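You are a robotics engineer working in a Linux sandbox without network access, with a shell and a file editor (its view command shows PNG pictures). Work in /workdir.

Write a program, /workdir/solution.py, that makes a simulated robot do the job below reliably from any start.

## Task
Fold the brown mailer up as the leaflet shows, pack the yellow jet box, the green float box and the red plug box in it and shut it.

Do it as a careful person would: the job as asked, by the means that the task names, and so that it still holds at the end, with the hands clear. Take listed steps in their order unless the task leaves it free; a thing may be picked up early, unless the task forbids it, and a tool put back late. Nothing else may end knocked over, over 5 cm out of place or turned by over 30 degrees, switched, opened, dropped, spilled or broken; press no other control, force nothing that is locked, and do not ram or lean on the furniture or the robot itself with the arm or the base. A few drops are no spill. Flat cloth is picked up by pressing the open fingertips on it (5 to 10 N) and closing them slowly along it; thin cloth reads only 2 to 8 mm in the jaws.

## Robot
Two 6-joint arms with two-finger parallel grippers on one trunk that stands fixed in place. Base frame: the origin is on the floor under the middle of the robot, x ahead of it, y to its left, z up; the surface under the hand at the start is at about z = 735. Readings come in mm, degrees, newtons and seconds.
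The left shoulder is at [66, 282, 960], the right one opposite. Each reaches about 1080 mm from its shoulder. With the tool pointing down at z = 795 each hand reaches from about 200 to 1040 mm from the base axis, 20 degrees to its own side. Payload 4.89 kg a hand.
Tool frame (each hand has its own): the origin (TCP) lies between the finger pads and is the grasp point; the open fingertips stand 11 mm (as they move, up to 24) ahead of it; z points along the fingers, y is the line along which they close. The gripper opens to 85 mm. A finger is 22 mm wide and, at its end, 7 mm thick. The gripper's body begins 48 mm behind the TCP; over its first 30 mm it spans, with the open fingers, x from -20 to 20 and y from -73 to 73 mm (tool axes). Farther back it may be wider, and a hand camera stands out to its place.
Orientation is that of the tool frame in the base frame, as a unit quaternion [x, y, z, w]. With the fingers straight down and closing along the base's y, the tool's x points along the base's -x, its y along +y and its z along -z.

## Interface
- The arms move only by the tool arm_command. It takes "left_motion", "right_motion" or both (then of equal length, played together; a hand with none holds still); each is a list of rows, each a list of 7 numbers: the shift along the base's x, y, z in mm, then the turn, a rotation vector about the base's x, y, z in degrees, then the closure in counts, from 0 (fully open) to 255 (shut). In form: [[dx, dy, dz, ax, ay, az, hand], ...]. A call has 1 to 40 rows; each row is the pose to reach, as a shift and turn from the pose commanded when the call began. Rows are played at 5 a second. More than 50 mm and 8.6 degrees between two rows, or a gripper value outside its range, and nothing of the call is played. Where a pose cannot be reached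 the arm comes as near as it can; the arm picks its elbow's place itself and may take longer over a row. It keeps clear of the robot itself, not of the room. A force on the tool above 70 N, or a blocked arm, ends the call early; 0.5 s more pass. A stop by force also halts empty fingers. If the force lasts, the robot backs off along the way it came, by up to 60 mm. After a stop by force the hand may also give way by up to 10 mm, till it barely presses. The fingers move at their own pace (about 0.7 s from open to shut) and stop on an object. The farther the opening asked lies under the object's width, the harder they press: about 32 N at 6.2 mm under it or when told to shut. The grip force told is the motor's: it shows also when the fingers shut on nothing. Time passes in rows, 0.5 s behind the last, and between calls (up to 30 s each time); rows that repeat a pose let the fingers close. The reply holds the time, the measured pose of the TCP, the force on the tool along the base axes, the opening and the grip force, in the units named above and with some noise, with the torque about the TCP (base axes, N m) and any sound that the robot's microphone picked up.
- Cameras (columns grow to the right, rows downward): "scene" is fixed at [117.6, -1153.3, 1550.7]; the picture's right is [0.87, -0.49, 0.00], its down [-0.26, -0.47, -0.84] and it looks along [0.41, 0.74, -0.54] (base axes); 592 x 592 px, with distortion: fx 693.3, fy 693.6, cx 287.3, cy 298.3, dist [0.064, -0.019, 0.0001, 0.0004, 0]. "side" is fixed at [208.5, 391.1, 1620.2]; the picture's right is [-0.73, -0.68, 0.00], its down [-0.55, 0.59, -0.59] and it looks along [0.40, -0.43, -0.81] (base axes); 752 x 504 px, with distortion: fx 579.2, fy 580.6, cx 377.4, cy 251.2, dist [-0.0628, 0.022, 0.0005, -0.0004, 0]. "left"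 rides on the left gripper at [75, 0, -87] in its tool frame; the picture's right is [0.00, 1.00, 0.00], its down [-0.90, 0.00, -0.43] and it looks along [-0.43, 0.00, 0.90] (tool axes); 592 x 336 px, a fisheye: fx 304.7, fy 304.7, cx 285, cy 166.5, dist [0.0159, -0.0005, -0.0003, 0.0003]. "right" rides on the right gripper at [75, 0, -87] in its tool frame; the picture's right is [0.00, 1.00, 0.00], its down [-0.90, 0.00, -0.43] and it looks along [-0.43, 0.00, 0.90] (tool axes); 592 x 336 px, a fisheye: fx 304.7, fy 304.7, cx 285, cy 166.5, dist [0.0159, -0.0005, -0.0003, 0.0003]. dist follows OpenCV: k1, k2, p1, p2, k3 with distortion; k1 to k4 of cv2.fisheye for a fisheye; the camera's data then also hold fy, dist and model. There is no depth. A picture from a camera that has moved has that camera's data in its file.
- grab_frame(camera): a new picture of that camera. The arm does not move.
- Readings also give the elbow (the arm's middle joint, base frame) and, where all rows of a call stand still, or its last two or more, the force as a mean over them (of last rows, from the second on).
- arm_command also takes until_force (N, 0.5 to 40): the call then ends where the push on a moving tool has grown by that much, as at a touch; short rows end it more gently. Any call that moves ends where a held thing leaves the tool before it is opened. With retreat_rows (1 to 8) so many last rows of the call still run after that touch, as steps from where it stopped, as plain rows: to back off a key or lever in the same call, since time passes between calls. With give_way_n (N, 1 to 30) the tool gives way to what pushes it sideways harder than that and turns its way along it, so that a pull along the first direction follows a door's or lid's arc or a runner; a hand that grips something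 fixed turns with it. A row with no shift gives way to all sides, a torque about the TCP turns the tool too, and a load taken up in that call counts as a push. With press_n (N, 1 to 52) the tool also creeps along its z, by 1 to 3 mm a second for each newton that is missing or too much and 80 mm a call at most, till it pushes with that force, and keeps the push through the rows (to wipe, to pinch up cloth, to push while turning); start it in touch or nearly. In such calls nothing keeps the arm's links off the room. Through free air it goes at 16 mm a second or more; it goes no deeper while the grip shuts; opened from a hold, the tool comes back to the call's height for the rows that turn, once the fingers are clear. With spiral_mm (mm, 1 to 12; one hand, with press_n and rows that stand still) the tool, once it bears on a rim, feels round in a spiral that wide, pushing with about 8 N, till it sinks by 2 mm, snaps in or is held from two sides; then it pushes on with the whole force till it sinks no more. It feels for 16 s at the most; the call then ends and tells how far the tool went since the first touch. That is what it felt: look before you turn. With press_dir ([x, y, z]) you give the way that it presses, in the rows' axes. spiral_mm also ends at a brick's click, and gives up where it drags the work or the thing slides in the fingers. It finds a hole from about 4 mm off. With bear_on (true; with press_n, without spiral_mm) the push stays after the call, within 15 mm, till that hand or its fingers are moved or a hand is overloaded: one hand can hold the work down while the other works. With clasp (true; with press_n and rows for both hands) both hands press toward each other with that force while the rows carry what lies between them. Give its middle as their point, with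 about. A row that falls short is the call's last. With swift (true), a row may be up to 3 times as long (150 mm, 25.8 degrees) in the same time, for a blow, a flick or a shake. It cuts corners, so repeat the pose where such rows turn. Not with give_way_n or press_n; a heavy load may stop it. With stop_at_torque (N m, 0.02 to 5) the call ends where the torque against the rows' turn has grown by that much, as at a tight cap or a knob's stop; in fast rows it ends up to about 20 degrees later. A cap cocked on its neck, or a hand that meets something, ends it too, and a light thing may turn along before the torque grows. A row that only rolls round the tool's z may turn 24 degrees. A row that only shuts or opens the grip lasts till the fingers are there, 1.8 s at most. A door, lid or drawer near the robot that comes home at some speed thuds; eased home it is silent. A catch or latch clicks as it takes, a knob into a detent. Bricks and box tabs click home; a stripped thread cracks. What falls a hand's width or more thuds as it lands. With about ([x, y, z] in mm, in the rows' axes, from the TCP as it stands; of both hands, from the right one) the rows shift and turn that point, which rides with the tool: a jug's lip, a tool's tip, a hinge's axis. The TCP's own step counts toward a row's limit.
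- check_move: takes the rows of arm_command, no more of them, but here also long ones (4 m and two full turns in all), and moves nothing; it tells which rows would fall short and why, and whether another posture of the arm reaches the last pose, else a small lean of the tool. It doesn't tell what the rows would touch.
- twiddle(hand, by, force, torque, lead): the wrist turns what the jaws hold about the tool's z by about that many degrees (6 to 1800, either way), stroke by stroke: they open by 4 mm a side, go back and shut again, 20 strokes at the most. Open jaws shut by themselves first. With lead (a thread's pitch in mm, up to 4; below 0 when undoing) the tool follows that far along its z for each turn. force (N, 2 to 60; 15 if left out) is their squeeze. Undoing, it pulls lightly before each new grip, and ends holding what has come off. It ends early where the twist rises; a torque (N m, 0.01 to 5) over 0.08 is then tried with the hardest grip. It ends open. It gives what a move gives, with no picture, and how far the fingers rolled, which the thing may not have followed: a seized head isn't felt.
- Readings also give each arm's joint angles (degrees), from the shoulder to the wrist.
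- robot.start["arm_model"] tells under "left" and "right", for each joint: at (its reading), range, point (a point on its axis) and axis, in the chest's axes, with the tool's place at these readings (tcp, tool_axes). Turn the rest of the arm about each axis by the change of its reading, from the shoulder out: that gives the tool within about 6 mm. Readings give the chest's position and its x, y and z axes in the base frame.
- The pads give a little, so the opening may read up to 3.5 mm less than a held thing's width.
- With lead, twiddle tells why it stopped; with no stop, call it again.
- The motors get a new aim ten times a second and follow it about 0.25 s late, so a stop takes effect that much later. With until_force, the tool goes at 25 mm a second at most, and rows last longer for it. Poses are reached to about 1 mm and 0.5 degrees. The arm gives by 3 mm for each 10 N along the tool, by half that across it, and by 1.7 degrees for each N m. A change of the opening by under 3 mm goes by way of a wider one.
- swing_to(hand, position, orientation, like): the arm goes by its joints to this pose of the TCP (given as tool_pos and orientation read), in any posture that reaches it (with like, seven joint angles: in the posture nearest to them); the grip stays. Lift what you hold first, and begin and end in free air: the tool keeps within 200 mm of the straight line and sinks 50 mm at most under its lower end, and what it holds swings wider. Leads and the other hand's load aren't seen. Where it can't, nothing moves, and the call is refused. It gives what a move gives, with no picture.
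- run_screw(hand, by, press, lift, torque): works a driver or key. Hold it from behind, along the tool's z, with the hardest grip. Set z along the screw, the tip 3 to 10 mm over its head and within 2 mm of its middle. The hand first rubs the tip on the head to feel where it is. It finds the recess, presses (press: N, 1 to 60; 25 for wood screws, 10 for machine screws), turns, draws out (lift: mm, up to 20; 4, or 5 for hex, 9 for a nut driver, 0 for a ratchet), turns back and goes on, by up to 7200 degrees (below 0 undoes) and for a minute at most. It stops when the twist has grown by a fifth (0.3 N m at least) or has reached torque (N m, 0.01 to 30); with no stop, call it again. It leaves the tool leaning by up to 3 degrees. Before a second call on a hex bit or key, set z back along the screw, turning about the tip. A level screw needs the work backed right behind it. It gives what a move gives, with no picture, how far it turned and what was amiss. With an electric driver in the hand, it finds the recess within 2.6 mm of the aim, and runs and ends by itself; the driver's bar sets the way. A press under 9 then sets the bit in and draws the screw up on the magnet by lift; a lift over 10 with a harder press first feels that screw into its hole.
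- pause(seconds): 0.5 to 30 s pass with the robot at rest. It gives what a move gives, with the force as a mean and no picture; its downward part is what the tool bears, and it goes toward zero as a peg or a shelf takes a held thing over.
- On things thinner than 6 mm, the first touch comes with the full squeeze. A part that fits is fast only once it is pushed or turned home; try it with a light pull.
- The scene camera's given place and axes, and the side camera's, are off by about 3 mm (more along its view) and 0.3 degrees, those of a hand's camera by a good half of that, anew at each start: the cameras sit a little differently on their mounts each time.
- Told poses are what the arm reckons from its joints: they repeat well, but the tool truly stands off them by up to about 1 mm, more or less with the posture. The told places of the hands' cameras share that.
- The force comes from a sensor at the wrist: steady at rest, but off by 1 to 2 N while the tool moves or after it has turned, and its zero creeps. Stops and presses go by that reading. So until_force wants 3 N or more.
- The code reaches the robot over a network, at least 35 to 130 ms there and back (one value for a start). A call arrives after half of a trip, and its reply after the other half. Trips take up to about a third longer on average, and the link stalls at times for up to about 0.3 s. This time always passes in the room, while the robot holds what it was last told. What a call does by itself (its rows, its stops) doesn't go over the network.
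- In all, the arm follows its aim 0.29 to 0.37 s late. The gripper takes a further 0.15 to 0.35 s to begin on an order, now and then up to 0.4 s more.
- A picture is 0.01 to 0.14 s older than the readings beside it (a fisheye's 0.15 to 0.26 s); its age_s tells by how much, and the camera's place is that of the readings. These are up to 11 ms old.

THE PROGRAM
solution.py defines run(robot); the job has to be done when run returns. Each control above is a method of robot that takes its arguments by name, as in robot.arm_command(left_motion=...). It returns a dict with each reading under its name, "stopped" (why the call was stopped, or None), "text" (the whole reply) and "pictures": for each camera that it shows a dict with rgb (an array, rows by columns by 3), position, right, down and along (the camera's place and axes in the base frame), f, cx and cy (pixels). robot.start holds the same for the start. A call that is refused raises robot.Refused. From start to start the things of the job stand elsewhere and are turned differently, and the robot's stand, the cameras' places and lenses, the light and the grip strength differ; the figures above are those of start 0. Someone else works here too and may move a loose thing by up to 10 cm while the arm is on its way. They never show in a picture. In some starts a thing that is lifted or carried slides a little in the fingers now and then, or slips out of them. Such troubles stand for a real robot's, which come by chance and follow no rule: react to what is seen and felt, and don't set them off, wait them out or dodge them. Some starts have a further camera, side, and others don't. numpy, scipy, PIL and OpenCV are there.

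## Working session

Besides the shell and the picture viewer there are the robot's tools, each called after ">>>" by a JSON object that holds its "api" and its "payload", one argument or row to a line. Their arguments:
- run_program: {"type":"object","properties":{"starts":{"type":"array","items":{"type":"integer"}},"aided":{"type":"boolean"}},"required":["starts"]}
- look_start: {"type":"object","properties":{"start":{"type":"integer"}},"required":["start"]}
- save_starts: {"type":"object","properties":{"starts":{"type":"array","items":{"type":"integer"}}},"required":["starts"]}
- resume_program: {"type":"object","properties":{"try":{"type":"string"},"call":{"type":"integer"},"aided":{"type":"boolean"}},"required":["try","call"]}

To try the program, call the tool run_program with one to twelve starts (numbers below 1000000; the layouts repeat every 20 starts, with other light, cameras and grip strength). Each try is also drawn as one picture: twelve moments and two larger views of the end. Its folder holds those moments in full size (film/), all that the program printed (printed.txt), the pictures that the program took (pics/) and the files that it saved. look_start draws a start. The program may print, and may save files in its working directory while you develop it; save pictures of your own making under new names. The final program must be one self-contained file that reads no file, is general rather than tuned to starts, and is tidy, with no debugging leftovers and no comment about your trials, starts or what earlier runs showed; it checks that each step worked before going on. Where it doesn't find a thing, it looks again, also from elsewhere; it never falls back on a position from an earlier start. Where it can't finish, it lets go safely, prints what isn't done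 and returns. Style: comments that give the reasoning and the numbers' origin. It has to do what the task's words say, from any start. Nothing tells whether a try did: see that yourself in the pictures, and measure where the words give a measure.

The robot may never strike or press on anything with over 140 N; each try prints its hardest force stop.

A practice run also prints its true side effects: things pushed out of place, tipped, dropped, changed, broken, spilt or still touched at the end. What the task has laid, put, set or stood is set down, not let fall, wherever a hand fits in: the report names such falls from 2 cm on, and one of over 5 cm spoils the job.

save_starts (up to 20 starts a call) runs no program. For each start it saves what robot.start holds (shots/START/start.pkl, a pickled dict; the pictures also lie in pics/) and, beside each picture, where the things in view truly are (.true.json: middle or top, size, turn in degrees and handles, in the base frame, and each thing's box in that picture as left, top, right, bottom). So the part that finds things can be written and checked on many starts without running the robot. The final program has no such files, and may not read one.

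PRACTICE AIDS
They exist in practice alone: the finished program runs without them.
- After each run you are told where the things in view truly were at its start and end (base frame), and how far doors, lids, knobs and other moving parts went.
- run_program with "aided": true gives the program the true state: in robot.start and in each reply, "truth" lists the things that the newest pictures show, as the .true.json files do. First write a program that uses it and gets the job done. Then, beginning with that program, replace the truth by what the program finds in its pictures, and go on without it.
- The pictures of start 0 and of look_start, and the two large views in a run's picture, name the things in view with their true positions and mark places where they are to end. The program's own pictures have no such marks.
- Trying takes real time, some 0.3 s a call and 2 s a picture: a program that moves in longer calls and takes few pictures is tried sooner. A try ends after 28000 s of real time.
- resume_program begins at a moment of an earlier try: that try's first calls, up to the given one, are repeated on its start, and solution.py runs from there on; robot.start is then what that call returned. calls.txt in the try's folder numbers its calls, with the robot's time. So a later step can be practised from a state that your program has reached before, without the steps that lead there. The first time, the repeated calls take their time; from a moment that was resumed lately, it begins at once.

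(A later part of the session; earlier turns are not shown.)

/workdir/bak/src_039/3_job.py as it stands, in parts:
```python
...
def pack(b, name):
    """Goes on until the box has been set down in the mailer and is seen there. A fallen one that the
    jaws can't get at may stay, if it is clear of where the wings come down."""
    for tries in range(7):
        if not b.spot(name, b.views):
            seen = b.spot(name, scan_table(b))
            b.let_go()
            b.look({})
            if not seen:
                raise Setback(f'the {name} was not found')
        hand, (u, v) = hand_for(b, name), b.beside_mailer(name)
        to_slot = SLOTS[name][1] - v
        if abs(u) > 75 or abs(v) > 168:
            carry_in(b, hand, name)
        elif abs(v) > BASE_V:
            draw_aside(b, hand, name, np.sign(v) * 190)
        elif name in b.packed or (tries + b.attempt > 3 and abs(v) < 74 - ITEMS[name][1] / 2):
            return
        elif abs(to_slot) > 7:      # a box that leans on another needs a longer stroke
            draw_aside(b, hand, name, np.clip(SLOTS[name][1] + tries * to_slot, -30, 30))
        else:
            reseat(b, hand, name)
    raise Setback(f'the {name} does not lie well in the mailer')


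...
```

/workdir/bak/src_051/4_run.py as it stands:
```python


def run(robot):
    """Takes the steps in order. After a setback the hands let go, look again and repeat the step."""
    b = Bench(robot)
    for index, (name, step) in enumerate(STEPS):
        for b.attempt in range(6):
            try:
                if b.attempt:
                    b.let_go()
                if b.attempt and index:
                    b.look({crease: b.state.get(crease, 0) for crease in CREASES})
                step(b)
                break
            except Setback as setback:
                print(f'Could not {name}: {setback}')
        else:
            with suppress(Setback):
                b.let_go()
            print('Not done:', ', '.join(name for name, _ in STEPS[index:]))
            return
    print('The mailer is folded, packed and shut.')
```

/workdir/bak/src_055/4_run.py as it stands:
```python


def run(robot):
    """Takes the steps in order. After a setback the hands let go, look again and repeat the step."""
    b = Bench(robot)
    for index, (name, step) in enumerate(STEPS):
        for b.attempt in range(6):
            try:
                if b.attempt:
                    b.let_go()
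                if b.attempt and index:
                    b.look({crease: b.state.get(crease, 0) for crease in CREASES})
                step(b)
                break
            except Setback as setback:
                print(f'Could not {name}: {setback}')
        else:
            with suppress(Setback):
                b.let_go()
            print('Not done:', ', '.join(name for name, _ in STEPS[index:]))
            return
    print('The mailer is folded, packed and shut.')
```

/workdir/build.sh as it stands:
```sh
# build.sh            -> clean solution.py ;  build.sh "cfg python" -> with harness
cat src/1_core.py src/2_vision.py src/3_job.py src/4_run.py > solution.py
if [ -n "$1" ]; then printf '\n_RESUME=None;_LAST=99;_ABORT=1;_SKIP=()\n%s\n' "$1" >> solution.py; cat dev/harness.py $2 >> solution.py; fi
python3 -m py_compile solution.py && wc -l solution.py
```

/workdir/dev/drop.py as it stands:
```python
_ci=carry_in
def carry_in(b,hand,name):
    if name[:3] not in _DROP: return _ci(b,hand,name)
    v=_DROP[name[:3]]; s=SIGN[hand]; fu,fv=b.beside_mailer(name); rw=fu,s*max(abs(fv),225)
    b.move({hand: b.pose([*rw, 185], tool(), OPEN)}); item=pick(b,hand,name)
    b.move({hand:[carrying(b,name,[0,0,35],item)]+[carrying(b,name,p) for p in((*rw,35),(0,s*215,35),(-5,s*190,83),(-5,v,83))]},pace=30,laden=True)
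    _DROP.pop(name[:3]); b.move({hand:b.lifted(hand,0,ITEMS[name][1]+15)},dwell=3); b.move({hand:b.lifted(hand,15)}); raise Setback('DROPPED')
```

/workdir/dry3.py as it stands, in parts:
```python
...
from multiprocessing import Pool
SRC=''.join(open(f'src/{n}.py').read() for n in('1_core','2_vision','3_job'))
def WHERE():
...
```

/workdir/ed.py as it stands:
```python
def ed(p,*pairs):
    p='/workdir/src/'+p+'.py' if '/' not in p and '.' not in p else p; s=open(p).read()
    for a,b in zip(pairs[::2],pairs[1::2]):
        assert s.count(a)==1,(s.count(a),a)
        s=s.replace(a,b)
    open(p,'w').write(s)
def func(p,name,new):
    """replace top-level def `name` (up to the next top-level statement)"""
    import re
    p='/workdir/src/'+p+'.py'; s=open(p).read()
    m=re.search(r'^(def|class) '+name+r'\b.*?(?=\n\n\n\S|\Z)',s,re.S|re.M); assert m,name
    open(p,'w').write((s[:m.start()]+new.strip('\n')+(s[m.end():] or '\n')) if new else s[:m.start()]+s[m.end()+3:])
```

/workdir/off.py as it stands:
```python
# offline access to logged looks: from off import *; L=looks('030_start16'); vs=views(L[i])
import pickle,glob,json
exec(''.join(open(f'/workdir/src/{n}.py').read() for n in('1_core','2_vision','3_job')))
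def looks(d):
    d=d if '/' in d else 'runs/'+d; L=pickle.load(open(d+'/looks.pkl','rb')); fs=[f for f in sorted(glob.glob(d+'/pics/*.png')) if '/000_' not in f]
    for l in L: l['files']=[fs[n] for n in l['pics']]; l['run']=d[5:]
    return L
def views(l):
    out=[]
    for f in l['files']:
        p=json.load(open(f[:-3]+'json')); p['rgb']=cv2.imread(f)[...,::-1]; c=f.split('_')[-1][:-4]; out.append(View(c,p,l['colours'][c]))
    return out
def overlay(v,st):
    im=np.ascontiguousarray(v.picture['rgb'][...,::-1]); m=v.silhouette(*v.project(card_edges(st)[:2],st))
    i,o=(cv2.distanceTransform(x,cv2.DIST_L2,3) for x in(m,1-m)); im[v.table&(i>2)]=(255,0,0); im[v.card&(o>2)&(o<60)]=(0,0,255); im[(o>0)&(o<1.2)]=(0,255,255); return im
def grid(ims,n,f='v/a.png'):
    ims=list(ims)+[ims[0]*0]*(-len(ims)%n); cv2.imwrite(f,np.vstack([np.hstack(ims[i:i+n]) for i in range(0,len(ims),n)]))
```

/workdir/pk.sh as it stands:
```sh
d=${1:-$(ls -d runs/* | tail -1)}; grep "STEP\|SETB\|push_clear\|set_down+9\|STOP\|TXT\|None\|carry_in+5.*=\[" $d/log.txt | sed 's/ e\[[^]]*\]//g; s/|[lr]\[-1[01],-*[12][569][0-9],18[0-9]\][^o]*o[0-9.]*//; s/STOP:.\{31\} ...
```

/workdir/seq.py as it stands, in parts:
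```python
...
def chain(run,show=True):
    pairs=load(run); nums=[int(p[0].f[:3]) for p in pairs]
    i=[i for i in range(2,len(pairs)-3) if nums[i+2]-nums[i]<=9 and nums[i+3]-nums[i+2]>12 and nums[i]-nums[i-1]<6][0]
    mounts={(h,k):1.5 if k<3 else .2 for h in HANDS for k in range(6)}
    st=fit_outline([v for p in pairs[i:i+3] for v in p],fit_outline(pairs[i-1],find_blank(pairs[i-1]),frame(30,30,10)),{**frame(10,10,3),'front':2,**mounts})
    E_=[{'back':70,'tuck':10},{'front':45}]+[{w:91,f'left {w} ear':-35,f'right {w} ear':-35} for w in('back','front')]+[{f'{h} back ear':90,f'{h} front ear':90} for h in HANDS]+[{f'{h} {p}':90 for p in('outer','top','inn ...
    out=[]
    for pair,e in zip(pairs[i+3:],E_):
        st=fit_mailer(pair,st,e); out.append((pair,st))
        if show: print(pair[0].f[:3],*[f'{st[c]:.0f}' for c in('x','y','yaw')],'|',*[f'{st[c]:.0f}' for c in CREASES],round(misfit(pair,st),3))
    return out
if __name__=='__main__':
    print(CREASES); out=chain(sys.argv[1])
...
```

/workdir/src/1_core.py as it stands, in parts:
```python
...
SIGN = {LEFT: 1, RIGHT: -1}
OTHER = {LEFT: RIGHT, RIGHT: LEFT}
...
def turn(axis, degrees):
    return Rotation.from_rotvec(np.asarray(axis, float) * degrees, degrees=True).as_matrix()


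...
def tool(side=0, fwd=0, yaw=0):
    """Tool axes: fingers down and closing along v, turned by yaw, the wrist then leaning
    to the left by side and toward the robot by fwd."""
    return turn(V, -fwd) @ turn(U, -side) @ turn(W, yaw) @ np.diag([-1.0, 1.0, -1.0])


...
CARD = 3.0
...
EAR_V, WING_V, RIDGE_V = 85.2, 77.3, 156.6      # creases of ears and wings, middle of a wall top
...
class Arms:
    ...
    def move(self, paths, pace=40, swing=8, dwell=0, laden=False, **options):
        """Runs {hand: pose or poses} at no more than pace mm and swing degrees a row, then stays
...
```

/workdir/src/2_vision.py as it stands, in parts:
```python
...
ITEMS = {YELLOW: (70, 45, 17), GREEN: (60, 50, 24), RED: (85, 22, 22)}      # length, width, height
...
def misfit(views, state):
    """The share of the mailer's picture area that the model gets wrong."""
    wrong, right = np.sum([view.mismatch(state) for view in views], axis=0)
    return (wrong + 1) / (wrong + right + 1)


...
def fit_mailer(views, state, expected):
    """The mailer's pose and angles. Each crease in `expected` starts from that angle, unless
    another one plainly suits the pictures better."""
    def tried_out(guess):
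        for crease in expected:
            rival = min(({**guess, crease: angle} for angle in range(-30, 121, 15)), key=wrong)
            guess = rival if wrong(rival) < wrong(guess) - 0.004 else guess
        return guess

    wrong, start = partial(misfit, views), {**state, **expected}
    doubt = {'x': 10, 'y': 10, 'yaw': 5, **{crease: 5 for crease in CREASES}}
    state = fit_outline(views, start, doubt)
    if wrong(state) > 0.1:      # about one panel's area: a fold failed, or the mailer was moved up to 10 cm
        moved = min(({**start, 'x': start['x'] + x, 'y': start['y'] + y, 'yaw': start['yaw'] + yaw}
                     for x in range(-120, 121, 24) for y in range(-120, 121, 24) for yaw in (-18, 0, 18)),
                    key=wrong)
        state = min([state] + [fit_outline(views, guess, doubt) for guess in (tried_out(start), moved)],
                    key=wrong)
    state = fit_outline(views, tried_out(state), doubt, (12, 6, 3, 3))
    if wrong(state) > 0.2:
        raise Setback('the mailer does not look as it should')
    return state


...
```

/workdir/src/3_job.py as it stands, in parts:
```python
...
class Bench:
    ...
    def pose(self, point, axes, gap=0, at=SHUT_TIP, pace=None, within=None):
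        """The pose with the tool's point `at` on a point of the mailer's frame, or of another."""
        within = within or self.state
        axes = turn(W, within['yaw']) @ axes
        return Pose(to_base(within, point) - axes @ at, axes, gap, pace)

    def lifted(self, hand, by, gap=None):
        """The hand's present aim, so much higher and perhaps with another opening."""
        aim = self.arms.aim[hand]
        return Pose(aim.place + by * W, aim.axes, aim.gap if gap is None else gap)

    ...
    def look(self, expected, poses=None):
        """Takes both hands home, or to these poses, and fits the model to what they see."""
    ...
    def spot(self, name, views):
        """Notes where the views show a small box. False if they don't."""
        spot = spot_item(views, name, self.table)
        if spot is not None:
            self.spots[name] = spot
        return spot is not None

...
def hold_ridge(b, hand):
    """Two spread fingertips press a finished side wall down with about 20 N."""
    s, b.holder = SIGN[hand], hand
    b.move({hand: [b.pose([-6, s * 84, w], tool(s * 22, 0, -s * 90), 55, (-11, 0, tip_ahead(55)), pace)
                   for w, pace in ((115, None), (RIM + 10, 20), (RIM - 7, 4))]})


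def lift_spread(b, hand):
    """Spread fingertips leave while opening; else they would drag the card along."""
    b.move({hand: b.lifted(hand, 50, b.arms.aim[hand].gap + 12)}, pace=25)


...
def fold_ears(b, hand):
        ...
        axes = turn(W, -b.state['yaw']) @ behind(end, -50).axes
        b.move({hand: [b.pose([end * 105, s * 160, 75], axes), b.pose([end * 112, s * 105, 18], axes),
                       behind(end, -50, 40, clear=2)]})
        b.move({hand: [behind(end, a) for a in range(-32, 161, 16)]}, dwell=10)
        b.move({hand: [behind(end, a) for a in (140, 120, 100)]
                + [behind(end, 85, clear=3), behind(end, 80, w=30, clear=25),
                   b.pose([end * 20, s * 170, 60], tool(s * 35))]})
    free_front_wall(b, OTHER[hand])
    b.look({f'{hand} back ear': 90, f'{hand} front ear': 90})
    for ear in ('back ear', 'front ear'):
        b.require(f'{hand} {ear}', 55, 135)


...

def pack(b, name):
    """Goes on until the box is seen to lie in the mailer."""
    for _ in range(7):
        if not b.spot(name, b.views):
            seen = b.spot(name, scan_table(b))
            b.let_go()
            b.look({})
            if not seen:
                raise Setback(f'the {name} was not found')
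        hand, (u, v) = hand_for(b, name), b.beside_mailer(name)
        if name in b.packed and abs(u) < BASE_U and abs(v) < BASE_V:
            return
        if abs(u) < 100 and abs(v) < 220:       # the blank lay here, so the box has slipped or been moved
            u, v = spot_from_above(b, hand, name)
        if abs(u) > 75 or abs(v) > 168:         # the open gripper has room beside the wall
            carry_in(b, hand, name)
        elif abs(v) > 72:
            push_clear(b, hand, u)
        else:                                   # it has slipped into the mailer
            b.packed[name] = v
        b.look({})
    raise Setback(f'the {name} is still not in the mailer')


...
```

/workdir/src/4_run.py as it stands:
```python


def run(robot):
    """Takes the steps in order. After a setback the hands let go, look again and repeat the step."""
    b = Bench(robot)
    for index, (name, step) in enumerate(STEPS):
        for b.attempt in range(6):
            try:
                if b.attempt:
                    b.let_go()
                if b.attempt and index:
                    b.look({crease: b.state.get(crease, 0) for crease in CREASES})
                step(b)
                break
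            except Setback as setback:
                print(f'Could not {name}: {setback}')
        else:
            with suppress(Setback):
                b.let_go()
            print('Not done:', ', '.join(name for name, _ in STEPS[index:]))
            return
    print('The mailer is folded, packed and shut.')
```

View /workdir/v/a.png

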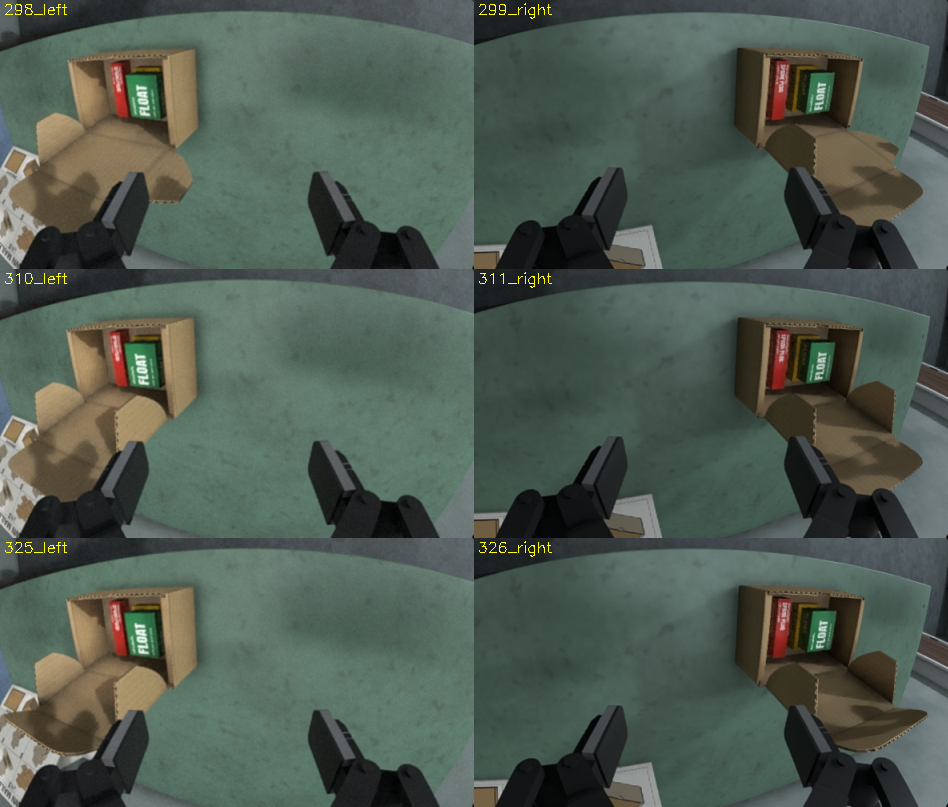

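```bash
cd /workdir && python3 - <<'E'
from ed import *
ed('2_vision',
"""    another one plainly suits the pictures better.\"\"\"
    def tried_out(guess):
        for crease in expected:
""",
"""    another one plainly suits the pictures better. The tuck is always tried out too: at the end of
    three hinges and nearest to the cameras, it can move too far between looks to be followed.\"\"\"
    def tried_out(guess):
        for crease in dict.fromkeys([*expected, 'tuck']):
""")
ed('seq.py',"    out=[]\n    for pair,e in zip(pairs[i+3:],E_):","    out=[]\n    for pair,e in zip([p for p in pairs[i+3:] if p[0].picture['position'][2]<1100],E_):")
E
python3 seq.py 055_start4015 "(4,9,12)" | tail -n +2; nproc
cat > seqall.py <<'E'
from seq import *
from multiprocessing import Pool
def f(r):
    try:
        out=chain(r,False); return r+' '+' '.join(f"{misfit(p,s)*100:.0f}/{s['tuck']:.0f}" for p,s in out)
    except Exception as e: return r+' '+repr(e)
if __name__=='__main__':
    for l in Pool(4).map(f,[d[5:] for p in sys.argv[1:] for d in sorted(glob.glob(f'runs/{p}_*'))]): print(l)
E
OMP_NUM_THREADS=1 python3 seqall.py 044 051 055
```

```text
081 523 -50 -0 | -2 69 1 12 0 0 -0 1 -1 -2 1 -1 1 1 -1 -1 0.001
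089 524 -50 -1 | 45 69 1 13 -1 0 0 2 -2 -2 -0 -1 1 2 -1 -2 0.001
101 524 -50 -1 | 44 92 1 13 -1 -33 1 1 -1 -1 -0 -34 1 1 -1 -1 0.006
112 526 -50 -1 | 91 92 1 13 -34 -33 1 1 -1 -1 -34 -34 1 1 -1 -1 0.007
130 526 -49 -1 | 90 83 10 -14 90 89 -6 1 -1 -2 -34 -33 -6 1 -0 -1 0.007
148 526 -49 -1 | 87 84 4 -0 90 89 -3 1 -1 -2 90 87 -3 1 -1 -2 0.002
180 526 -49 -1 | 88 84 1 13 90 89 1 2 -1 -3 89 87 2 89 90 90 0.003
213 527 -48 -1 | 89 84 1 13 89 89 2 90 91 90 89 87 2 89 91 90 0.004
231 527 -48 -1 | 89 84 2 14 88 89 2 90 92 90 88 87 2 89 91 90 0.005
249 527 -48 -0 | 90 84 1 13 88 89 2 89 92 90 88 87 2 89 92 90 0.004
268 527 -48 -1 | 90 84 1 13 87 89 2 89 93 90 88 87 1 88 92 90 0.012
286 527 -49 -0 | 90 84 1 14 82 89 2 90 95 91 87 87 2 89 92 90 0.013
298 527 -49 -0 | 89 84 2 6 82 89 2 89 96 91 87 87 -1 89 93 90 0.082
310 527 -49 -0 | 89 84 1 10 82 88 6 90 96 90 82 86 1 89 93 90 0.147
325 527 -49 -0 | 89 84 1 32 82 88 6 90 96 90 82 86 -2 89 94 91 0.167
337 529 -49 0 | 89 84 7 0 83 88 5 90 97 89 82 86 2 89 95 91 0.115
2
044_start1003 1/12 1/13 0/11 1/12 1/11 1/13 1/13 1/12 1/13 1/13 2/13 1/6 1/6 2/67 0/91 0/88
044_start1004 Setback('the mailer does not look as it should')
044_start1006 0/12 0/13 0/12 0/13 0/14 0/14 0/14 0/14 0/14 0/13 1/14 1/5 1/6 2/66 0/91 1/88
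044_start1008 1/11 1/9 1/12 1/11 0/2 0/9 1/15 1/15 1/15 1/16 2/16 1/8 1/9 3/68 0/89 4/89
044_start1010 0/13 0/15 1/13 1/12 0/12 0/13 1/13 1/13 1/13 1/14 2/13 2/5 2/5 2/67 0/91 0/87
044_start1011 Setback('the mailer does not look as it should')
044_start1012 Setback('the mailer does not look as it should')
044_start1013 1/11 1/12 0/11 0/9 0/11 0/13 1/14 1/12 1/13 1/13 1/12 1/13 1/12 4/30 1/14 1/13
044_start1015 1/12 1/12 0/10 1/9 1/-10 1/4 1/10 1/11 1/11 1/10 2/10 2/3 2/6 2/67 0/91 0/88
044_start1017 0/12 1/13 1/13 1/13 0/1 0/14 0/14 1/14 1/14 1/13 1/14 1/5 1/6 3/67 0/89 2/86
051_start2000 IndexError('list index out of range')
051_start2001 Setback('the mailer does not look as it should')
051_start2002 0/12 1/12 0/11 1/10 0/8 0/11 0/11 1/11 0/11 1/11 2/11 1/5 2/6 2/67 0/91 0/87
051_start2005 0/13 1/14 1/11 1/11 1/9 1/12 1/13 1/13 1/11 1/12 2/12 2/4 4/18 0/67 0/90
051_start2007 Setback('the mailer does not look as it should')
051_start2008 1/12 1/12 1/11 1/11 1/11 1/13 1/13 1/13 1/13 1/13 2/14 1/7 1/7 3/67 0/90 3/86
051_start2009 0/13 0/13 0/12 1/12 0/10 0/12 1/12 1/12 1/12 1/13 1/12 1/12 1/12 13/30 11/-20 9/-23
051_start2013 0/11 0/11 0/12 0/11 1/10 1/15 1/15 1/15 1/15 1/15 2/15 2/9 2/9 2/67 0/91 4/89
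051_start2014 0/11 1/11 0/11 0/11 0/8 0/14 0/15 0/15 0/14 1/15 1/15 2/7 2/8 2/68 0/91 1/88
051_start2016 0/12 0/13 0/11 1/11 0/11 0/12 1/12 1/12 1/12 1/12 2/12 1/3 1/4 1/67 0/88 0/85
051_start2018 0/12 0/13 1/14 1/13 1/-15 0/-11 1/-9 0/-6 1/1 1/12 2/14 2/7 1/7 3/67 0/87 1/90
051_start2019 1/11 1/11 0/12 1/12 1/14 1/14 1/15 1/15 1/15 1/15 2/15 1/7 1/5 3/68 0/90 4/87
055_start4000 0/12 0/13 0/11 0/12 1/12 1/13 1/13 1/13 1/13 2/13 2/14 2/6 1/5 2/67 0/90 4/88
055_start4001 Setback('the mailer does not look as it should')
055_start4003 0/11 1/13 1/12 1/12 1/1 1/12 1/15 1/14 1/15 2/15 2/15 1/8 1/9 2/68 0/90 1/88
055_start4004 0/10 0/10 1/11 1/11 0/10 0/13 1/13 1/13 1/13 1/13 1/13 1/13 1/13 6/37
055_start4006 1/14 1/13 0/13 0/12 0/10 0/13 0/13 0/14 0/13 1/13 1/13 1/6 1/6 2/67 0/90 1/86
055_start4007 0/12 0/11 0/11 1/11 0/11 1/13 1/12 1/12 1/12 2/13 1/12 2/5 1/6 2/67 0/90 0/87
055_start4009 0/10 0/10 0/12 1/12 0/6 0/13 1/12 1/12 1/12 2/12 2/12 2/5 2/7 3/65 0/91 1/89
055_start4010 0/12 0/13 1/10 1/10 0/8 0/12 0/13 1/13 1/13 2/13 2/13 1/4 1/6 2/67 0/88 0/85
055_start4011 Setback('the mailer does not look as it should')
055_start4012 0/13 0/13 0/13 0/13 0/14 0/15 0/15 0/15 0/14 1/15 1/14 1/6 1/5 2/68 0/90 2/90
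055_start4013 0/11 0/12 0/11 0/11 1/10 0/12 1/13 1/13 1/13 2/13 2/13 2/5 2/5 2/67 0/90 4/87
055_start4015 0/12 0/13 1/13 1/13 1/-14 0/-0 0/13 0/13 0/14 0/13 1/13 1/14 8/6 15/10 17/32 12/0
```

```bash
cd /workdir && python3 - <<'E'
from ed import *
ed('3_job',"""    b.look({f'{hand} back ear': 90, f'{hand} front ear': 90})
""","""    b.look({f'{hand} back ear': 90, f'{hand} front ear': 90, 'back': 85})       # the sweep eases that wall out
""",
'''def pack(b, name):
''','''def draw_inward(b, hand, v):
    """A fingertip on a box that has slipped in beside a side wall draws it out of the wing's way."""
    s = SIGN[hand]
    above, below = (b.pose([-8, s * min(abs(v), 58), w], tool(0, 0, -s * 90))       # clear of wall and lid
                    for w in (100, CARD))
    b.move({hand: above})
    b.move({hand: below}, pace=5, until_force=4)
    hold_ridge(b, OTHER[hand])
    pressed = b.lifted(hand, -2)
    b.move({hand: [pressed, pressed._replace(place=pressed.place - turn(W, b.state['yaw']) @ V * s * 35)]}, pace=4)
    b.move({hand: b.lifted(hand, 90)}, pace=25)
    lift_spread(b, OTHER[hand])


def pack(b, name):
''',
"""        else:                                   # it has slipped into the mailer
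""","""        elif abs(v) + ITEMS[name][1] / 2 > 66:  # within 10 mm of where the wing comes down
            draw_inward(b, hand, v)
        else:                                   # it has slipped into the mailer
""")
ed('seq.py',"f'{h} front ear':90}","f'{h} front ear':90,'back':85}")
E
for r in 055_start4015 051_start2018 044_start1015; do python3 seq.py $r "(4,)" | sed -n 6,8p; done; sh build.sh "_ABORT=6;_LAST=99;_RESUME=('043_start40',9);_DROP={'yel':54}" dev/drop.py
```

```text
130 526 -50 -1 | 90 83 1 14 90 89 1 1 -1 -2 -34 -33 1 1 -1 -1 0.004
148 526 -49 -1 | 87 83 1 14 90 89 1 1 -1 -2 90 88 2 2 -1 -2 0.003
180 526 -49 -1 | 89 84 1 13 90 90 1 2 -1 -3 89 88 2 89 90 90 0.003
154 475 -69 2 | 90 83 1 12 90 90 1 1 -1 -2 -35 -37 -1 2 -2 -2 0.006
171 475 -68 2 | 87 85 -0 14 90 90 0 0 -0 -1 90 87 -0 2 -2 -2 0.005
204 475 -67 2 | 89 86 -0 14 90 90 1 1 -0 -2 89 87 0 89 91 90 0.007
131 522 -48 -2 | 90 84 1 11 90 87 -0 1 -1 -0 -33 -35 0 2 -1 -3 0.006
149 522 -48 -2 | 87 84 1 11 90 85 -1 1 -1 0 90 89 0 2 -0 -3 0.006
182 523 -47 -2 | 89 85 1 10 90 86 -2 2 -1 -0 89 89 0 89 90 90 0.01
1391 solution.py
```

>>> {"api": "resume_program", "payload": {
  "try": "043_start40",
  "call": 197,
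  "aided": true
}}

```text
start 40: the program ran to its end; ended at 660 s after 136 calls; force stops 0; side effects: jet kit box was dropped, not set down; yellow jet box was let fall 8 cm into its place; picture: runs/058_start40/film.png
truly, at the start (base frame, mm): brown mailer middle [636.0, -62.0, 736.0], turned -79.0 degrees; yellow jet box middle [610.0, 318.0, 743.0], turned 139.0 degrees; brown mailer inside top [640.0, -62.0, 738.0], turned -79.0 degrees; green float box middle [765.0, 219.0, 747.0], turned -18.0 degrees; red plug box middle [721.0, -391.0, 746.0], turned 62.0 degrees; brown mailer right inner wall middle [671.0, -251.0, 736.0], turned to 0.0 degrees (shut 90.0, open 0.0); brown mailer right wall top middle [664.0, -217.0, 736.0], turned to 0.0 degrees (shut 90.0, open 0.0); brown mailer right outer wall middle [658.0, -181.0, 736.0], turned to -0.0 degrees (shut 90.0, open 0.0); brown mailer right front ear middle [572.0, -185.0, 736.0], turned to -0.0 degrees (shut 90.0, open 0.0); brown mailer right back ear middle [739.0, -154.0, 736.0], turned to 0.0 degrees (shut 90.0, open 0.0); brown mailer front wall middle [551.0, -78.0, 736.0], turned to 0.0 degrees (shut 90.0, open 0.0); mailer leaflet middle [903.0, -438.0, 868.0], turned -84.0 degrees; brown mailer right lid wing middle [823.0, -130.0, 736.0], turned to 0.0 degrees (shut 90.0, open 0.0); brown mailer left inner wall middle [601.0, 127.0, 736.0], turned to 0.0 degrees (shut 90.0, open 0.0); brown mailer back wall middle [721.0, -46.0, 736.0], turned to -0.0 degrees (shut 90.0, open 0.0); brown mailer left wall top middle [607.0, 92.0, 736.0], turned to 0.0 degrees (shut 90.0, open 0.0)
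truly, at the end (base frame, mm): brown mailer middle [609.0, 89.0, 736.0], turned -84.0 degrees; green float box middle [608.0, 118.0, 767.0], turned 6.0 degrees; red plug box middle [614.0, 60.0, 749.0], turned 6.0 degrees; brown mailer right wall top middle [617.0, 4.0, 801.0], turned to 92.8 degrees (shut 90.0, open 0.0); brown mailer left wall top middle [601.0, 174.0, 801.0], turned to 93.5 degrees (shut 90.0, open 0.0); brown mailer left outer wall middle [600.0, 177.0, 769.0], turned to 89.6 degrees (shut 90.0, open 0.0); brown mailer right outer wall middle [617.0, 1.0, 769.0], turned to 89.6 degrees (shut 90.0, open 0.0); brown mailer right lid wing middle [618.0, 13.0, 775.0], turned to 90.5 degrees (shut 90.0, open 0.0); brown mailer right inner wall middle [617.0, 8.0, 769.0], turned to 86.6 degrees (shut 90.0, open 0.0); brown mailer left inner wall middle [601.0, 170.0, 769.0], turned to 85.8 degrees (shut 90.0, open 0.0); brown mailer left back ear middle [630.0, 177.0, 767.0], turned to 89.5 degrees (shut 90.0, open 0.0); brown mailer lid middle [609.0, 89.0, 799.0], turned to 91.3 degrees (shut 90.0, open 0.0); brown mailer front wall middle [555.0, 84.0, 769.0], turned to 89.2 degrees (shut 90.0, open 0.0); brown mailer tuck flap middle [558.0, 84.0, 768.0], turned to 88.3 degrees (shut 90.0, open 0.0); brown mailer back wall middle [662.0, 94.0, 769.0], turned to 91.2 degrees (shut 90.0, open 0.0); mailer leaflet middle [903.0, -438.0, 868.0], turned -84.0 degrees
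truly, parts that move: brown mailer right inner wall turns from 90 (shut) to 0 (open) degrees: 0 at the start, 0 to 86.6 on the way, 86.6 at the end; brown mailer right wall top turns from 90 (shut) to 0 (open) degrees: 0 at the start, 0 to 92.8 on the way, 92.8 at the end; brown mailer right outer wall turns from 90 (shut) to 0 (open) degrees: -0 at the start, -0 to 89.7 on the way, 89.6 at the end; brown mailer right front ear turns from 90 (shut) to 0 (open) degrees: -0 at the start, -0 to -0 on the way, -0 at the end; brown mailer right back ear turns from 90 (shut) to 0 (open) degrees: 0 at the start, 0 to 89.5 on the way, 89.5 at the end; brown mailer front wall turns from 90 (shut) to 0 (open) degrees: 0 at the start, 0 to 89.7 on the way, 89.2 at the end; brown mailer right lid wing turns from 90 (shut) to 0 (open) degrees: 0 at the start, 0 to 160.1 on the way, 90.5 at the end; brown mailer left inner wall turns from 90 (shut) to 0 (open) degrees: 0 at the start, 0 to 85.8 on the way, 85.8 at the end
Could not pack the yellow jet box: DROPPED
The mailer is folded, packed and shut.
```

```bash
cd /workdir && sed -i 's/push_clear\\|/push_clear\\|draw_inward\\|pick+6\\|/' pk.sh && sh pk.sh
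```

```text
STEP 9 pack the yellow jet box try 0 call 197
206 pick+6 t=424 |l[169,266,2] F[0,0,0] o44.4 yel=[752,371,744,-180,0]
208 carry_in+5 t=430 |l[-5,54,85] F[0,0,0] o59.9 yel=[598,144,746,-177,0]
SETBACK pack the yellow jet box DROPPED
STEP 9 pack the yellow jet box try 1 call 219
229 draw_inward+5 t=456 |l[-8,49,100] F[2,1,0] o0.0 
230 draw_inward+6 t=460 |l[-8,49,20] F[0,0,1] o0.0  STOP:the force on the 
232 draw_inward+9 t=467 |l[-8,15,20] F[-1,3,5] o0.0 yel=[602,122,746,-177,0]
233 draw_inward+10 t=469 |l[-9,14,108] F[0,0,-1] o0.0 yel=[602,121,746,-177,0]
STEP 10 pack the green float box try 0 call 249
258 pick+6 t=498 |l[286,231,5] F[0,1,0] o49.2 gre=[873,346,747,1,0]
260 set_down+6 t=506 |l[3,27,25] F[0,0,0] o49.2  STOP:he force on the  gre=[608,118,767,5,0]
261 set_down+9 t=507 |l[3,27,25] F[0,0,0] o57.7 
STEP 11 pack the red plug box try 0 call 266
275 pick+6 t=527 |r[71,-490,6] F[-1,0,0] o21.8 red=[720,-391,746,62,0]
277 set_down+6 t=537  |r[3,-31,9] F[1,0,1] o21.8 STOP: the force on th red=[612,61,749,5,0]
278 set_down+9 t=539 |r[3,-31,9] F[0,0,0] o29.2 y=89 yel=[602,120,746,-177,0] red=[612,60,749,5,0]
STEP 12 fold the right wing try 0 call 283
STEP 13 fold the left wing try 0 call 294
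STEP 14 fold the tuck try 0 call 305
STEP 15 shut the lid try 0 call 316
```

```bash
cd /workdir; sh build.sh "_ABORT=6;_LAST=99;_RESUME=('043_start40',9);_DROP={'gre':56,'red':-66}" dev/drop.py
```

```text
1391 solution.py
```

>>> {"api": "resume_program", "payload": {
  "try": "043_start40",
  "call": 197,
  "aided": true
}}

```text
start 40: the program ran to its end; ended at 910 s after 301 calls; force stops 0; side effects: float box was dropped, not set down; plug box was dropped, not set down; green float box was let fall 6 cm into its place; red plug box was let fall 8 cm into its place; picture: runs/059_start40/film.png
truly, at the start (base frame, mm): brown mailer middle [636.0, -62.0, 736.0], turned -79.0 degrees; yellow jet box middle [610.0, 318.0, 743.0], turned 139.0 degrees; brown mailer inside top [640.0, -62.0, 738.0], turned -79.0 degrees; green float box middle [765.0, 219.0, 747.0], turned -18.0 degrees; red plug box middle [721.0, -391.0, 746.0], turned 62.0 degrees; brown mailer right inner wall middle [671.0, -251.0, 736.0], turned to 0.0 degrees (shut 90.0, open 0.0); brown mailer right wall top middle [664.0, -217.0, 736.0], turned to 0.0 degrees (shut 90.0, open 0.0); brown mailer right outer wall middle [658.0, -181.0, 736.0], turned to -0.0 degrees (shut 90.0, open 0.0); brown mailer right front ear middle [572.0, -185.0, 736.0], turned to -0.0 degrees (shut 90.0, open 0.0); brown mailer right back ear middle [739.0, -154.0, 736.0], turned to 0.0 degrees (shut 90.0, open 0.0); brown mailer front wall middle [551.0, -78.0, 736.0], turned to 0.0 degrees (shut 90.0, open 0.0); mailer leaflet middle [903.0, -438.0, 868.0], turned -84.0 degrees; brown mailer right lid wing middle [823.0, -130.0, 736.0], turned to 0.0 degrees (shut 90.0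, open 0.0); brown mailer left inner wall middle [601.0, 127.0, 736.0], turned to 0.0 degrees (shut 90.0, open 0.0); brown mailer back wall middle [721.0, -46.0, 736.0], turned to -0.0 degrees (shut 90.0, open 0.0); brown mailer left wall top middle [607.0, 92.0, 736.0], turned to 0.0 degrees (shut 90.0, open 0.0)
truly, at the end (base frame, mm): brown mailer middle [609.0, 91.0, 736.0], turned -84.0 degrees; green float box middle [615.0, 137.0, 762.0], turned 6.0 degrees; red plug box middle [607.0, 57.0, 749.0], turned 5.0 degrees; brown mailer left wall top middle [600.0, 176.0, 801.0], turned to 91.5 degrees (shut 90.0, open 0.0); brown mailer right wall top middle [617.0, 6.0, 801.0], turned to 92.7 degrees (shut 90.0, open 0.0); brown mailer left outer wall middle [600.0, 179.0, 769.0], turned to 89.6 degrees (shut 90.0, open 0.0); brown mailer right outer wall middle [617.0, 3.0, 769.0], turned to 89.6 degrees (shut 90.0, open 0.0); brown mailer right lid wing middle [617.0, 14.0, 775.0], turned to 90.4 degrees (shut 90.0, open 0.0); brown mailer left inner wall middle [601.0, 172.0, 769.0], turned to 88.7 degrees (shut 90.0, open 0.0); brown mailer right inner wall middle [617.0, 10.0, 769.0], turned to 86.7 degrees (shut 90.0, open 0.0); brown mailer left back ear middle [630.0, 178.0, 767.0], turned to 89.5 degrees (shut 90.0, open 0.0); brown mailer lid middle [609.0, 91.0, 799.0], turned to 91.3 degrees (shut 90.0, open 0.0); brown mailer front wall middle [554.0, 85.0, 769.0], turned to 89.2 degrees (shut 90.0, open 0.0); brown mailer tuck flap middle [557.0, 86.0, 768.0], turned to 88.3 degrees (shut 90.0, open 0.0); brown mailer back wall middle [662.0, 96.0, 769.0], turned to 91.2 degrees (shut 90.0, open 0.0); mailer leaflet middle [903.0, -438.0, 868.0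], turned -84.0 degrees
truly, parts that move: brown mailer right inner wall turns from 90 (shut) to 0 (open) degrees: 0 at the start, 0 to 86.7 on the way, 86.7 at the end; brown mailer right wall top turns from 90 (shut) to 0 (open) degrees: 0 at the start, 0 to 92.8 on the way, 92.7 at the end; brown mailer right outer wall turns from 90 (shut) to 0 (open) degrees: -0 at the start, -0 to 89.7 on the way, 89.6 at the end; brown mailer right front ear turns from 90 (shut) to 0 (open) degrees: -0 at the start, -0 to -0 on the way, -0 at the end; brown mailer right back ear turns from 90 (shut) to 0 (open) degrees: 0 at the start, 0 to 89.5 on the way, 89.5 at the end; brown mailer front wall turns from 90 (shut) to 0 (open) degrees: 0 at the start, 0 to 89.7 on the way, 89.2 at the end; brown mailer right lid wing turns from 90 (shut) to 0 (open) degrees: 0 at the start, 0 to 159.7 on the way, 90.4 at the end; brown mailer left inner wall turns from 90 (shut) to 0 (open) degrees: 0 at the start, 0 to 88.7 on the way, 88.7 at the end
Could not pack the green float box: DROPPED
Could not pack the red plug box: stopped in row 26 (right hand): the held thing left the tool; the commanded pose is now the measured one
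Could not pack the red plug box: DROPPED
The mailer is folded, packed and shut.
```

```bash
cd /workdir && sh pk.sh
```

```text
STEP 9 pack the yellow jet box try 0 call 197
206 pick+6 t=425 |l[168,266,2] F[0,0,0] o44.4 yel=[752,371,744,-180,0]
208 set_down+6 t=433 |l[4,18,5] F[1,0,1] o44.4  STOP:the force on the yel=[610,109,746,-175,0]
209 set_down+9 t=434 |l[4,18,5] F[0,0,0] o51.4 y=91 yel=[610,110,746,-175,0]
STEP 10 pack the green float box try 0 call 214
227 pick+6 t=459 |l[243,306,5] F[0,0,0] o49.6 
229 carry_in+5 t=466 |l[-6,56,88] F[0,0,0] o65.5 gre=[610,143,762,5,34]
SETBACK pack the green float box DROPPED
STEP 10 pack the green float box try 1 call 240
250 draw_inward+5 t=491 |l[-9,41,100] F[2,1,0] o0.0 
251 draw_inward+6 t=494 |l[-8,41,50] F[1,0,1] o0.0  STOP:the force on the yel=[610,109,746,-175,0] gre=[610,143,762,5,33]
253 draw_inward+9 t=501 |l[-9,6,48] F[0,0,0] o0.0 
254 draw_inward+10 t=503 |l[-9,6,139] F[0,0,0] o0.0 
268 draw_inward+5 t=519 |l[-9,42,100] F[0,0,0] o0.0 
269 draw_inward+6 t=522 |l[-8,41,47] F[0,-1,2] o0.0  STOP:the force on the yel=[610,105,746,-175,0] gre=[610,144,760,5,26] Li=88
271 draw_inward+9 t=529 |l[-9,7,45] F[0,0,0] o0.0 gre=[611,143,760,5,27]
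272 draw_inward+10 t=531 |l[-9,7,135] F[-1,0,0] o0.0 
286 draw_inward+5 t=547 |l[-9,41,101] F[0,0,0] o0.0 
287 draw_inward+6 t=550 |l[-8,40,47] F[0,0,1] o0.0  STOP:the force on the yel=[611,105,746,-175,0] gre=[611,143,760,5,26]
289 draw_inward+9 t=558 |l[-9,6,45] F[0,1,-1] o0.0 
290 draw_inward+10 t=559 |l[-9,7,135] F[0,0,0] o0.0 
304 draw_inward+5 t=576 |l[-8,46,100] F[0,0,0] o0.0 
305 draw_inward+6 t=579 |l[-7,45,46] F[0,0,1] o0.0  STOP:the force on the gre=[611,144,760,5,25]
307 draw_inward+9 t=586 |l[-8,10,45] F[0,0,0] o0.0 gre=[611,144,760,5,27]
308 draw_inward+10 t=588 |l[-9,10,134] F[0,0,-1] o0.0 
322 draw_inward+5 t=604 |l[-9,42,100] F[0,1,0] o0.0 
323 draw_inward+6 t=608 |l[-8,42,47] F[0,-1,1] o0.0  STOP:the force on the gre=[611,144,760,5,26]
325 draw_inward+9 t=615 |l[-9,7,44] F[-1,0,0] o0.0 
326 draw_inward+10 t=616 |l[-9,7,134] F[0,0,0] o0.0 yel=[611,104,747,-175,0]
STEP 11 pack the red plug box try 0 call 342
351 pick+6 t=647 |r[70,-491,6] F[0,0,0] o21.8 
352 carry_in+4 t=654  |r[-5,-66,89] F[0,-2,1] o16.6 STOP: the held thing  red=[614,-37,746,5,0]
SETBACK pack the red plug box stopped in row 26 (right hand): the held thing left the tool; the commanded pose is now the measured one
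STEP 11 pack the red plug box try 1 call 362
372 push_clear+4 t=676  
376 push_clear+7 t=685 |l[-54,88,42] F[0,-2,0] o3.0 x=604 y=131 yel=[607,144,747,-175,0] gre=[607,184,760,5,26]
377 push_clear+10 t=688 |r[-10,-5,114] F[0,0,-1] o30.3 x=603
378 push_clear+11 t=696 |r[-10,-90,6] F[0,1,0] o30.3 
379 push_clear+11 t=701 |r[-10,-160,6] F[0,-1,0] o30.3 red=[620,-98,746,5,0]
380 push_clear+12 t=702 |r[-10,-160,96] F[0,0,0] o30.3 
381 push_clear+13 t=704 |l[-53,48,42] F[-1,2,10] o3.0 x=608 y=92 yel=[611,104,747,-175,0] gre=[612,144,760,5,26]
405 pick+6 t=732 |r[-4,-190,6] F[0,0,0] o21.8 red=[620,-97,746,5,0]
407 carry_in+5 t=737 |r[-5,-66,89] F[0,0,0] o37.4 red=[608,26,749,5,0]
SETBACK pack the red plug box DROPPED
STEP 11 pack the red plug box try 2 call 418
428 draw_inward+5 t=763 |r[-8,-58,100] F[1,2,-1] o0.0 
429 draw_inward+6 t=767  |r[-8,-58,25] F[1,0,0] o0.0 STOP: the force on th 
431 draw_inward+9 t=774 |r[-8,-23,23] F[1,1,1] o0.0 red=[606,48,753,4,52]
432 draw_inward+10 t=776 |r[-8,-23,113] F[0,0,-1] o0.0 yel=[611,104,747,-175,0] red=[605,58,749,4,90]
STEP 12 fold the right wing try 0 call 448
STEP 13 fold the left wing try 0 call 459
STEP 14 fold the tuck try 0 call 470
STEP 15 shut the lid try 0 call 481
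```

```bash
cd /workdir && python3 - <<'E'
from ed import *
func('3_job','draw_inward','''
def draw_inward(b, hand):
    """A fingertip on a box that has slipped in beside a side wall draws it out of the wing's way,
    pressing with about 5 N. The box follows by about two thirds."""
    s = SIGN[hand]
    above, below = (b.pose([-8, s * 61, w], tool(0, 0, -s * 90)) for w in (100, CARD))      # clear of wall and lid
    b.move({hand: above})
    b.move({hand: below}, pace=5, until_force=4)
    hold_ridge(b, OTHER[hand])
    pressing, inward = b.lifted(hand, -2), turn(W, b.state['yaw']) @ V * -s * 35
    b.move({hand: [pressing, pressing._replace(place=pressing.place + inward)]}, pace=4, until_force=15)
    b.move({hand: b.lifted(hand, 90)}, pace=25)
    lift_spread(b, OTHER[hand])
''')
ed('3_job',"""    for _ in range(7):
        if not b.spot(name, b.views):""","""    for tries in range(7):
        if not b.spot(name, b.views):""",
"""        elif abs(v) + ITEMS[name][1] / 2 > 66:  # within 10 mm of where the wing comes down
            draw_inward(b, hand, v)
        else:                                   # it has slipped into the mailer
""","""        elif abs(v) + ITEMS[name][1] / 2 > WING_V - 12 and tries < 3:       # v is known to about 10 mm
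            draw_inward(b, hand)
        else:                                   # it has slipped into the mailer and may stay so
""")
E
sh build.sh "_ABORT=6;_LAST=99;_RESUME=('043_start40',9);_DROP={'yel':68,'gre':60}" dev/drop.py
```

```text
1391 solution.py
```

>>> {"api": "resume_program", "payload": {
  "try": "043_start40",
  "call": 197,
  "aided": true
}}

```text
start 40: the program ran to its end; ended at 1152 s after 532 calls; force stops 0; side effects: float box was dropped, not set down; green float box was let fall 5 cm into its place; picture: runs/060_start40/film.png
truly, at the start (base frame, mm): brown mailer middle [636.0, -62.0, 736.0], turned -79.0 degrees; yellow jet box middle [610.0, 318.0, 743.0], turned 139.0 degrees; brown mailer inside top [640.0, -62.0, 738.0], turned -79.0 degrees; green float box middle [765.0, 219.0, 747.0], turned -18.0 degrees; red plug box middle [721.0, -391.0, 746.0], turned 62.0 degrees; brown mailer right inner wall middle [671.0, -251.0, 736.0], turned to 0.0 degrees (shut 90.0, open 0.0); brown mailer right wall top middle [664.0, -217.0, 736.0], turned to 0.0 degrees (shut 90.0, open 0.0); brown mailer right outer wall middle [658.0, -181.0, 736.0], turned to -0.0 degrees (shut 90.0, open 0.0); brown mailer right front ear middle [572.0, -185.0, 736.0], turned to -0.0 degrees (shut 90.0, open 0.0); brown mailer right back ear middle [739.0, -154.0, 736.0], turned to 0.0 degrees (shut 90.0, open 0.0); brown mailer front wall middle [551.0, -78.0, 736.0], turned to 0.0 degrees (shut 90.0, open 0.0); mailer leaflet middle [903.0, -438.0, 868.0], turned -84.0 degrees; brown mailer right lid wing middle [823.0, -130.0, 736.0], turned to 0.0 degrees (shut 90.0, open 0.0); brown mailer left inner wall middle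 [601.0, 127.0, 736.0], turned to 0.0 degrees (shut 90.0, open 0.0); brown mailer back wall middle [721.0, -46.0, 736.0], turned to -0.0 degrees (shut 90.0, open 0.0); brown mailer left wall top middle [607.0, 92.0, 736.0], turned to 0.0 degrees (shut 90.0, open 0.0)
truly, at the end (base frame, mm): brown mailer middle [609.0, 91.0, 736.0], turned -84.0 degrees; yellow jet box middle [610.0, 95.0, 746.0], turned -174.0 degrees; green float box middle [604.0, 145.0, 750.0], turned 6.0 degrees; red plug box middle [614.0, 61.0, 749.0], turned 6.0 degrees; brown mailer left wall top middle [601.0, 176.0, 801.0], turned to 93.5 degrees (shut 90.0, open 0.0); brown mailer right wall top middle [618.0, 6.0, 801.0], turned to 92.7 degrees (shut 90.0, open 0.0); brown mailer left lid wing middle [597.0, 168.0, 794.0], turned to 88.8 degrees (shut 90.0, open 0.0); brown mailer right lid wing middle [613.0, 14.0, 794.0], turned to 90.5 degrees (shut 90.0, open 0.0); brown mailer left outer wall middle [601.0, 179.0, 769.0], turned to 89.6 degrees (shut 90.0, open 0.0); brown mailer right outer wall middle [618.0, 3.0, 769.0], turned to 89.6 degrees (shut 90.0, open 0.0); brown mailer left inner wall middle [601.0, 172.0, 769.0], turned to 85.8 degrees (shut 90.0, open 0.0); brown mailer right inner wall middle [618.0, 10.0, 769.0], turned to 86.7 degrees (shut 90.0, open 0.0); brown mailer left back ear middle [630.0, 179.0, 767.0], turned to 89.5 degrees (shut 90.0, open 0.0); brown mailer lid middle [612.0, 91.0, 817.0], turned to 71.6 degrees (shut 90.0, open 0.0); brown mailer tuck flap middle [561.0, 86.0, 804.0], turned to 103.3 degrees (shut 90.0, open 0.0); brown mailer front wall middle [556.0, 86.0, 769.0], turned to 89.5 degrees (shut 90.0, open 0.0)
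truly, parts that move: brown mailer right inner wall turns from 90 (shut) to 0 (open) degrees: 0 at the start, 0 to 86.7 on the way, 86.7 at the end; brown mailer right wall top turns from 90 (shut) to 0 (open) degrees: 0 at the start, 0 to 92.8 on the way, 92.7 at the end; brown mailer right outer wall turns from 90 (shut) to 0 (open) degrees: -0 at the start, -0 to 89.8 on the way, 89.6 at the end; brown mailer right front ear turns from 90 (shut) to 0 (open) degrees: -0 at the start, -0 to -0 on the way, -0 at the end; brown mailer right back ear turns from 90 (shut) to 0 (open) degrees: 0 at the start, 0 to 89.5 on the way, 89.5 at the end; brown mailer front wall turns from 90 (shut) to 0 (open) degrees: 0 at the start, 0 to 89.7 on the way, 89.5 at the end; brown mailer right lid wing turns from 90 (shut) to 0 (open) degrees: 0 at the start, 0 to 160.1 on the way, 90.5 at the end; brown mailer left inner wall turns from 90 (shut) to 0 (open) degrees: 0 at the start, 0 to 85.8 on the way, 85.8 at the end
Could not pack the yellow jet box: DROPPED
Could not pack the green float box: DROPPED
Could not pack the green float box: the green float box is still not in the mailer
Could not pack the green float box: the green float box is still not in the mailer
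Could not pack the green float box: the green float box is still not in the mailer
ABORT shut the lid it stands 17 degrees open
```

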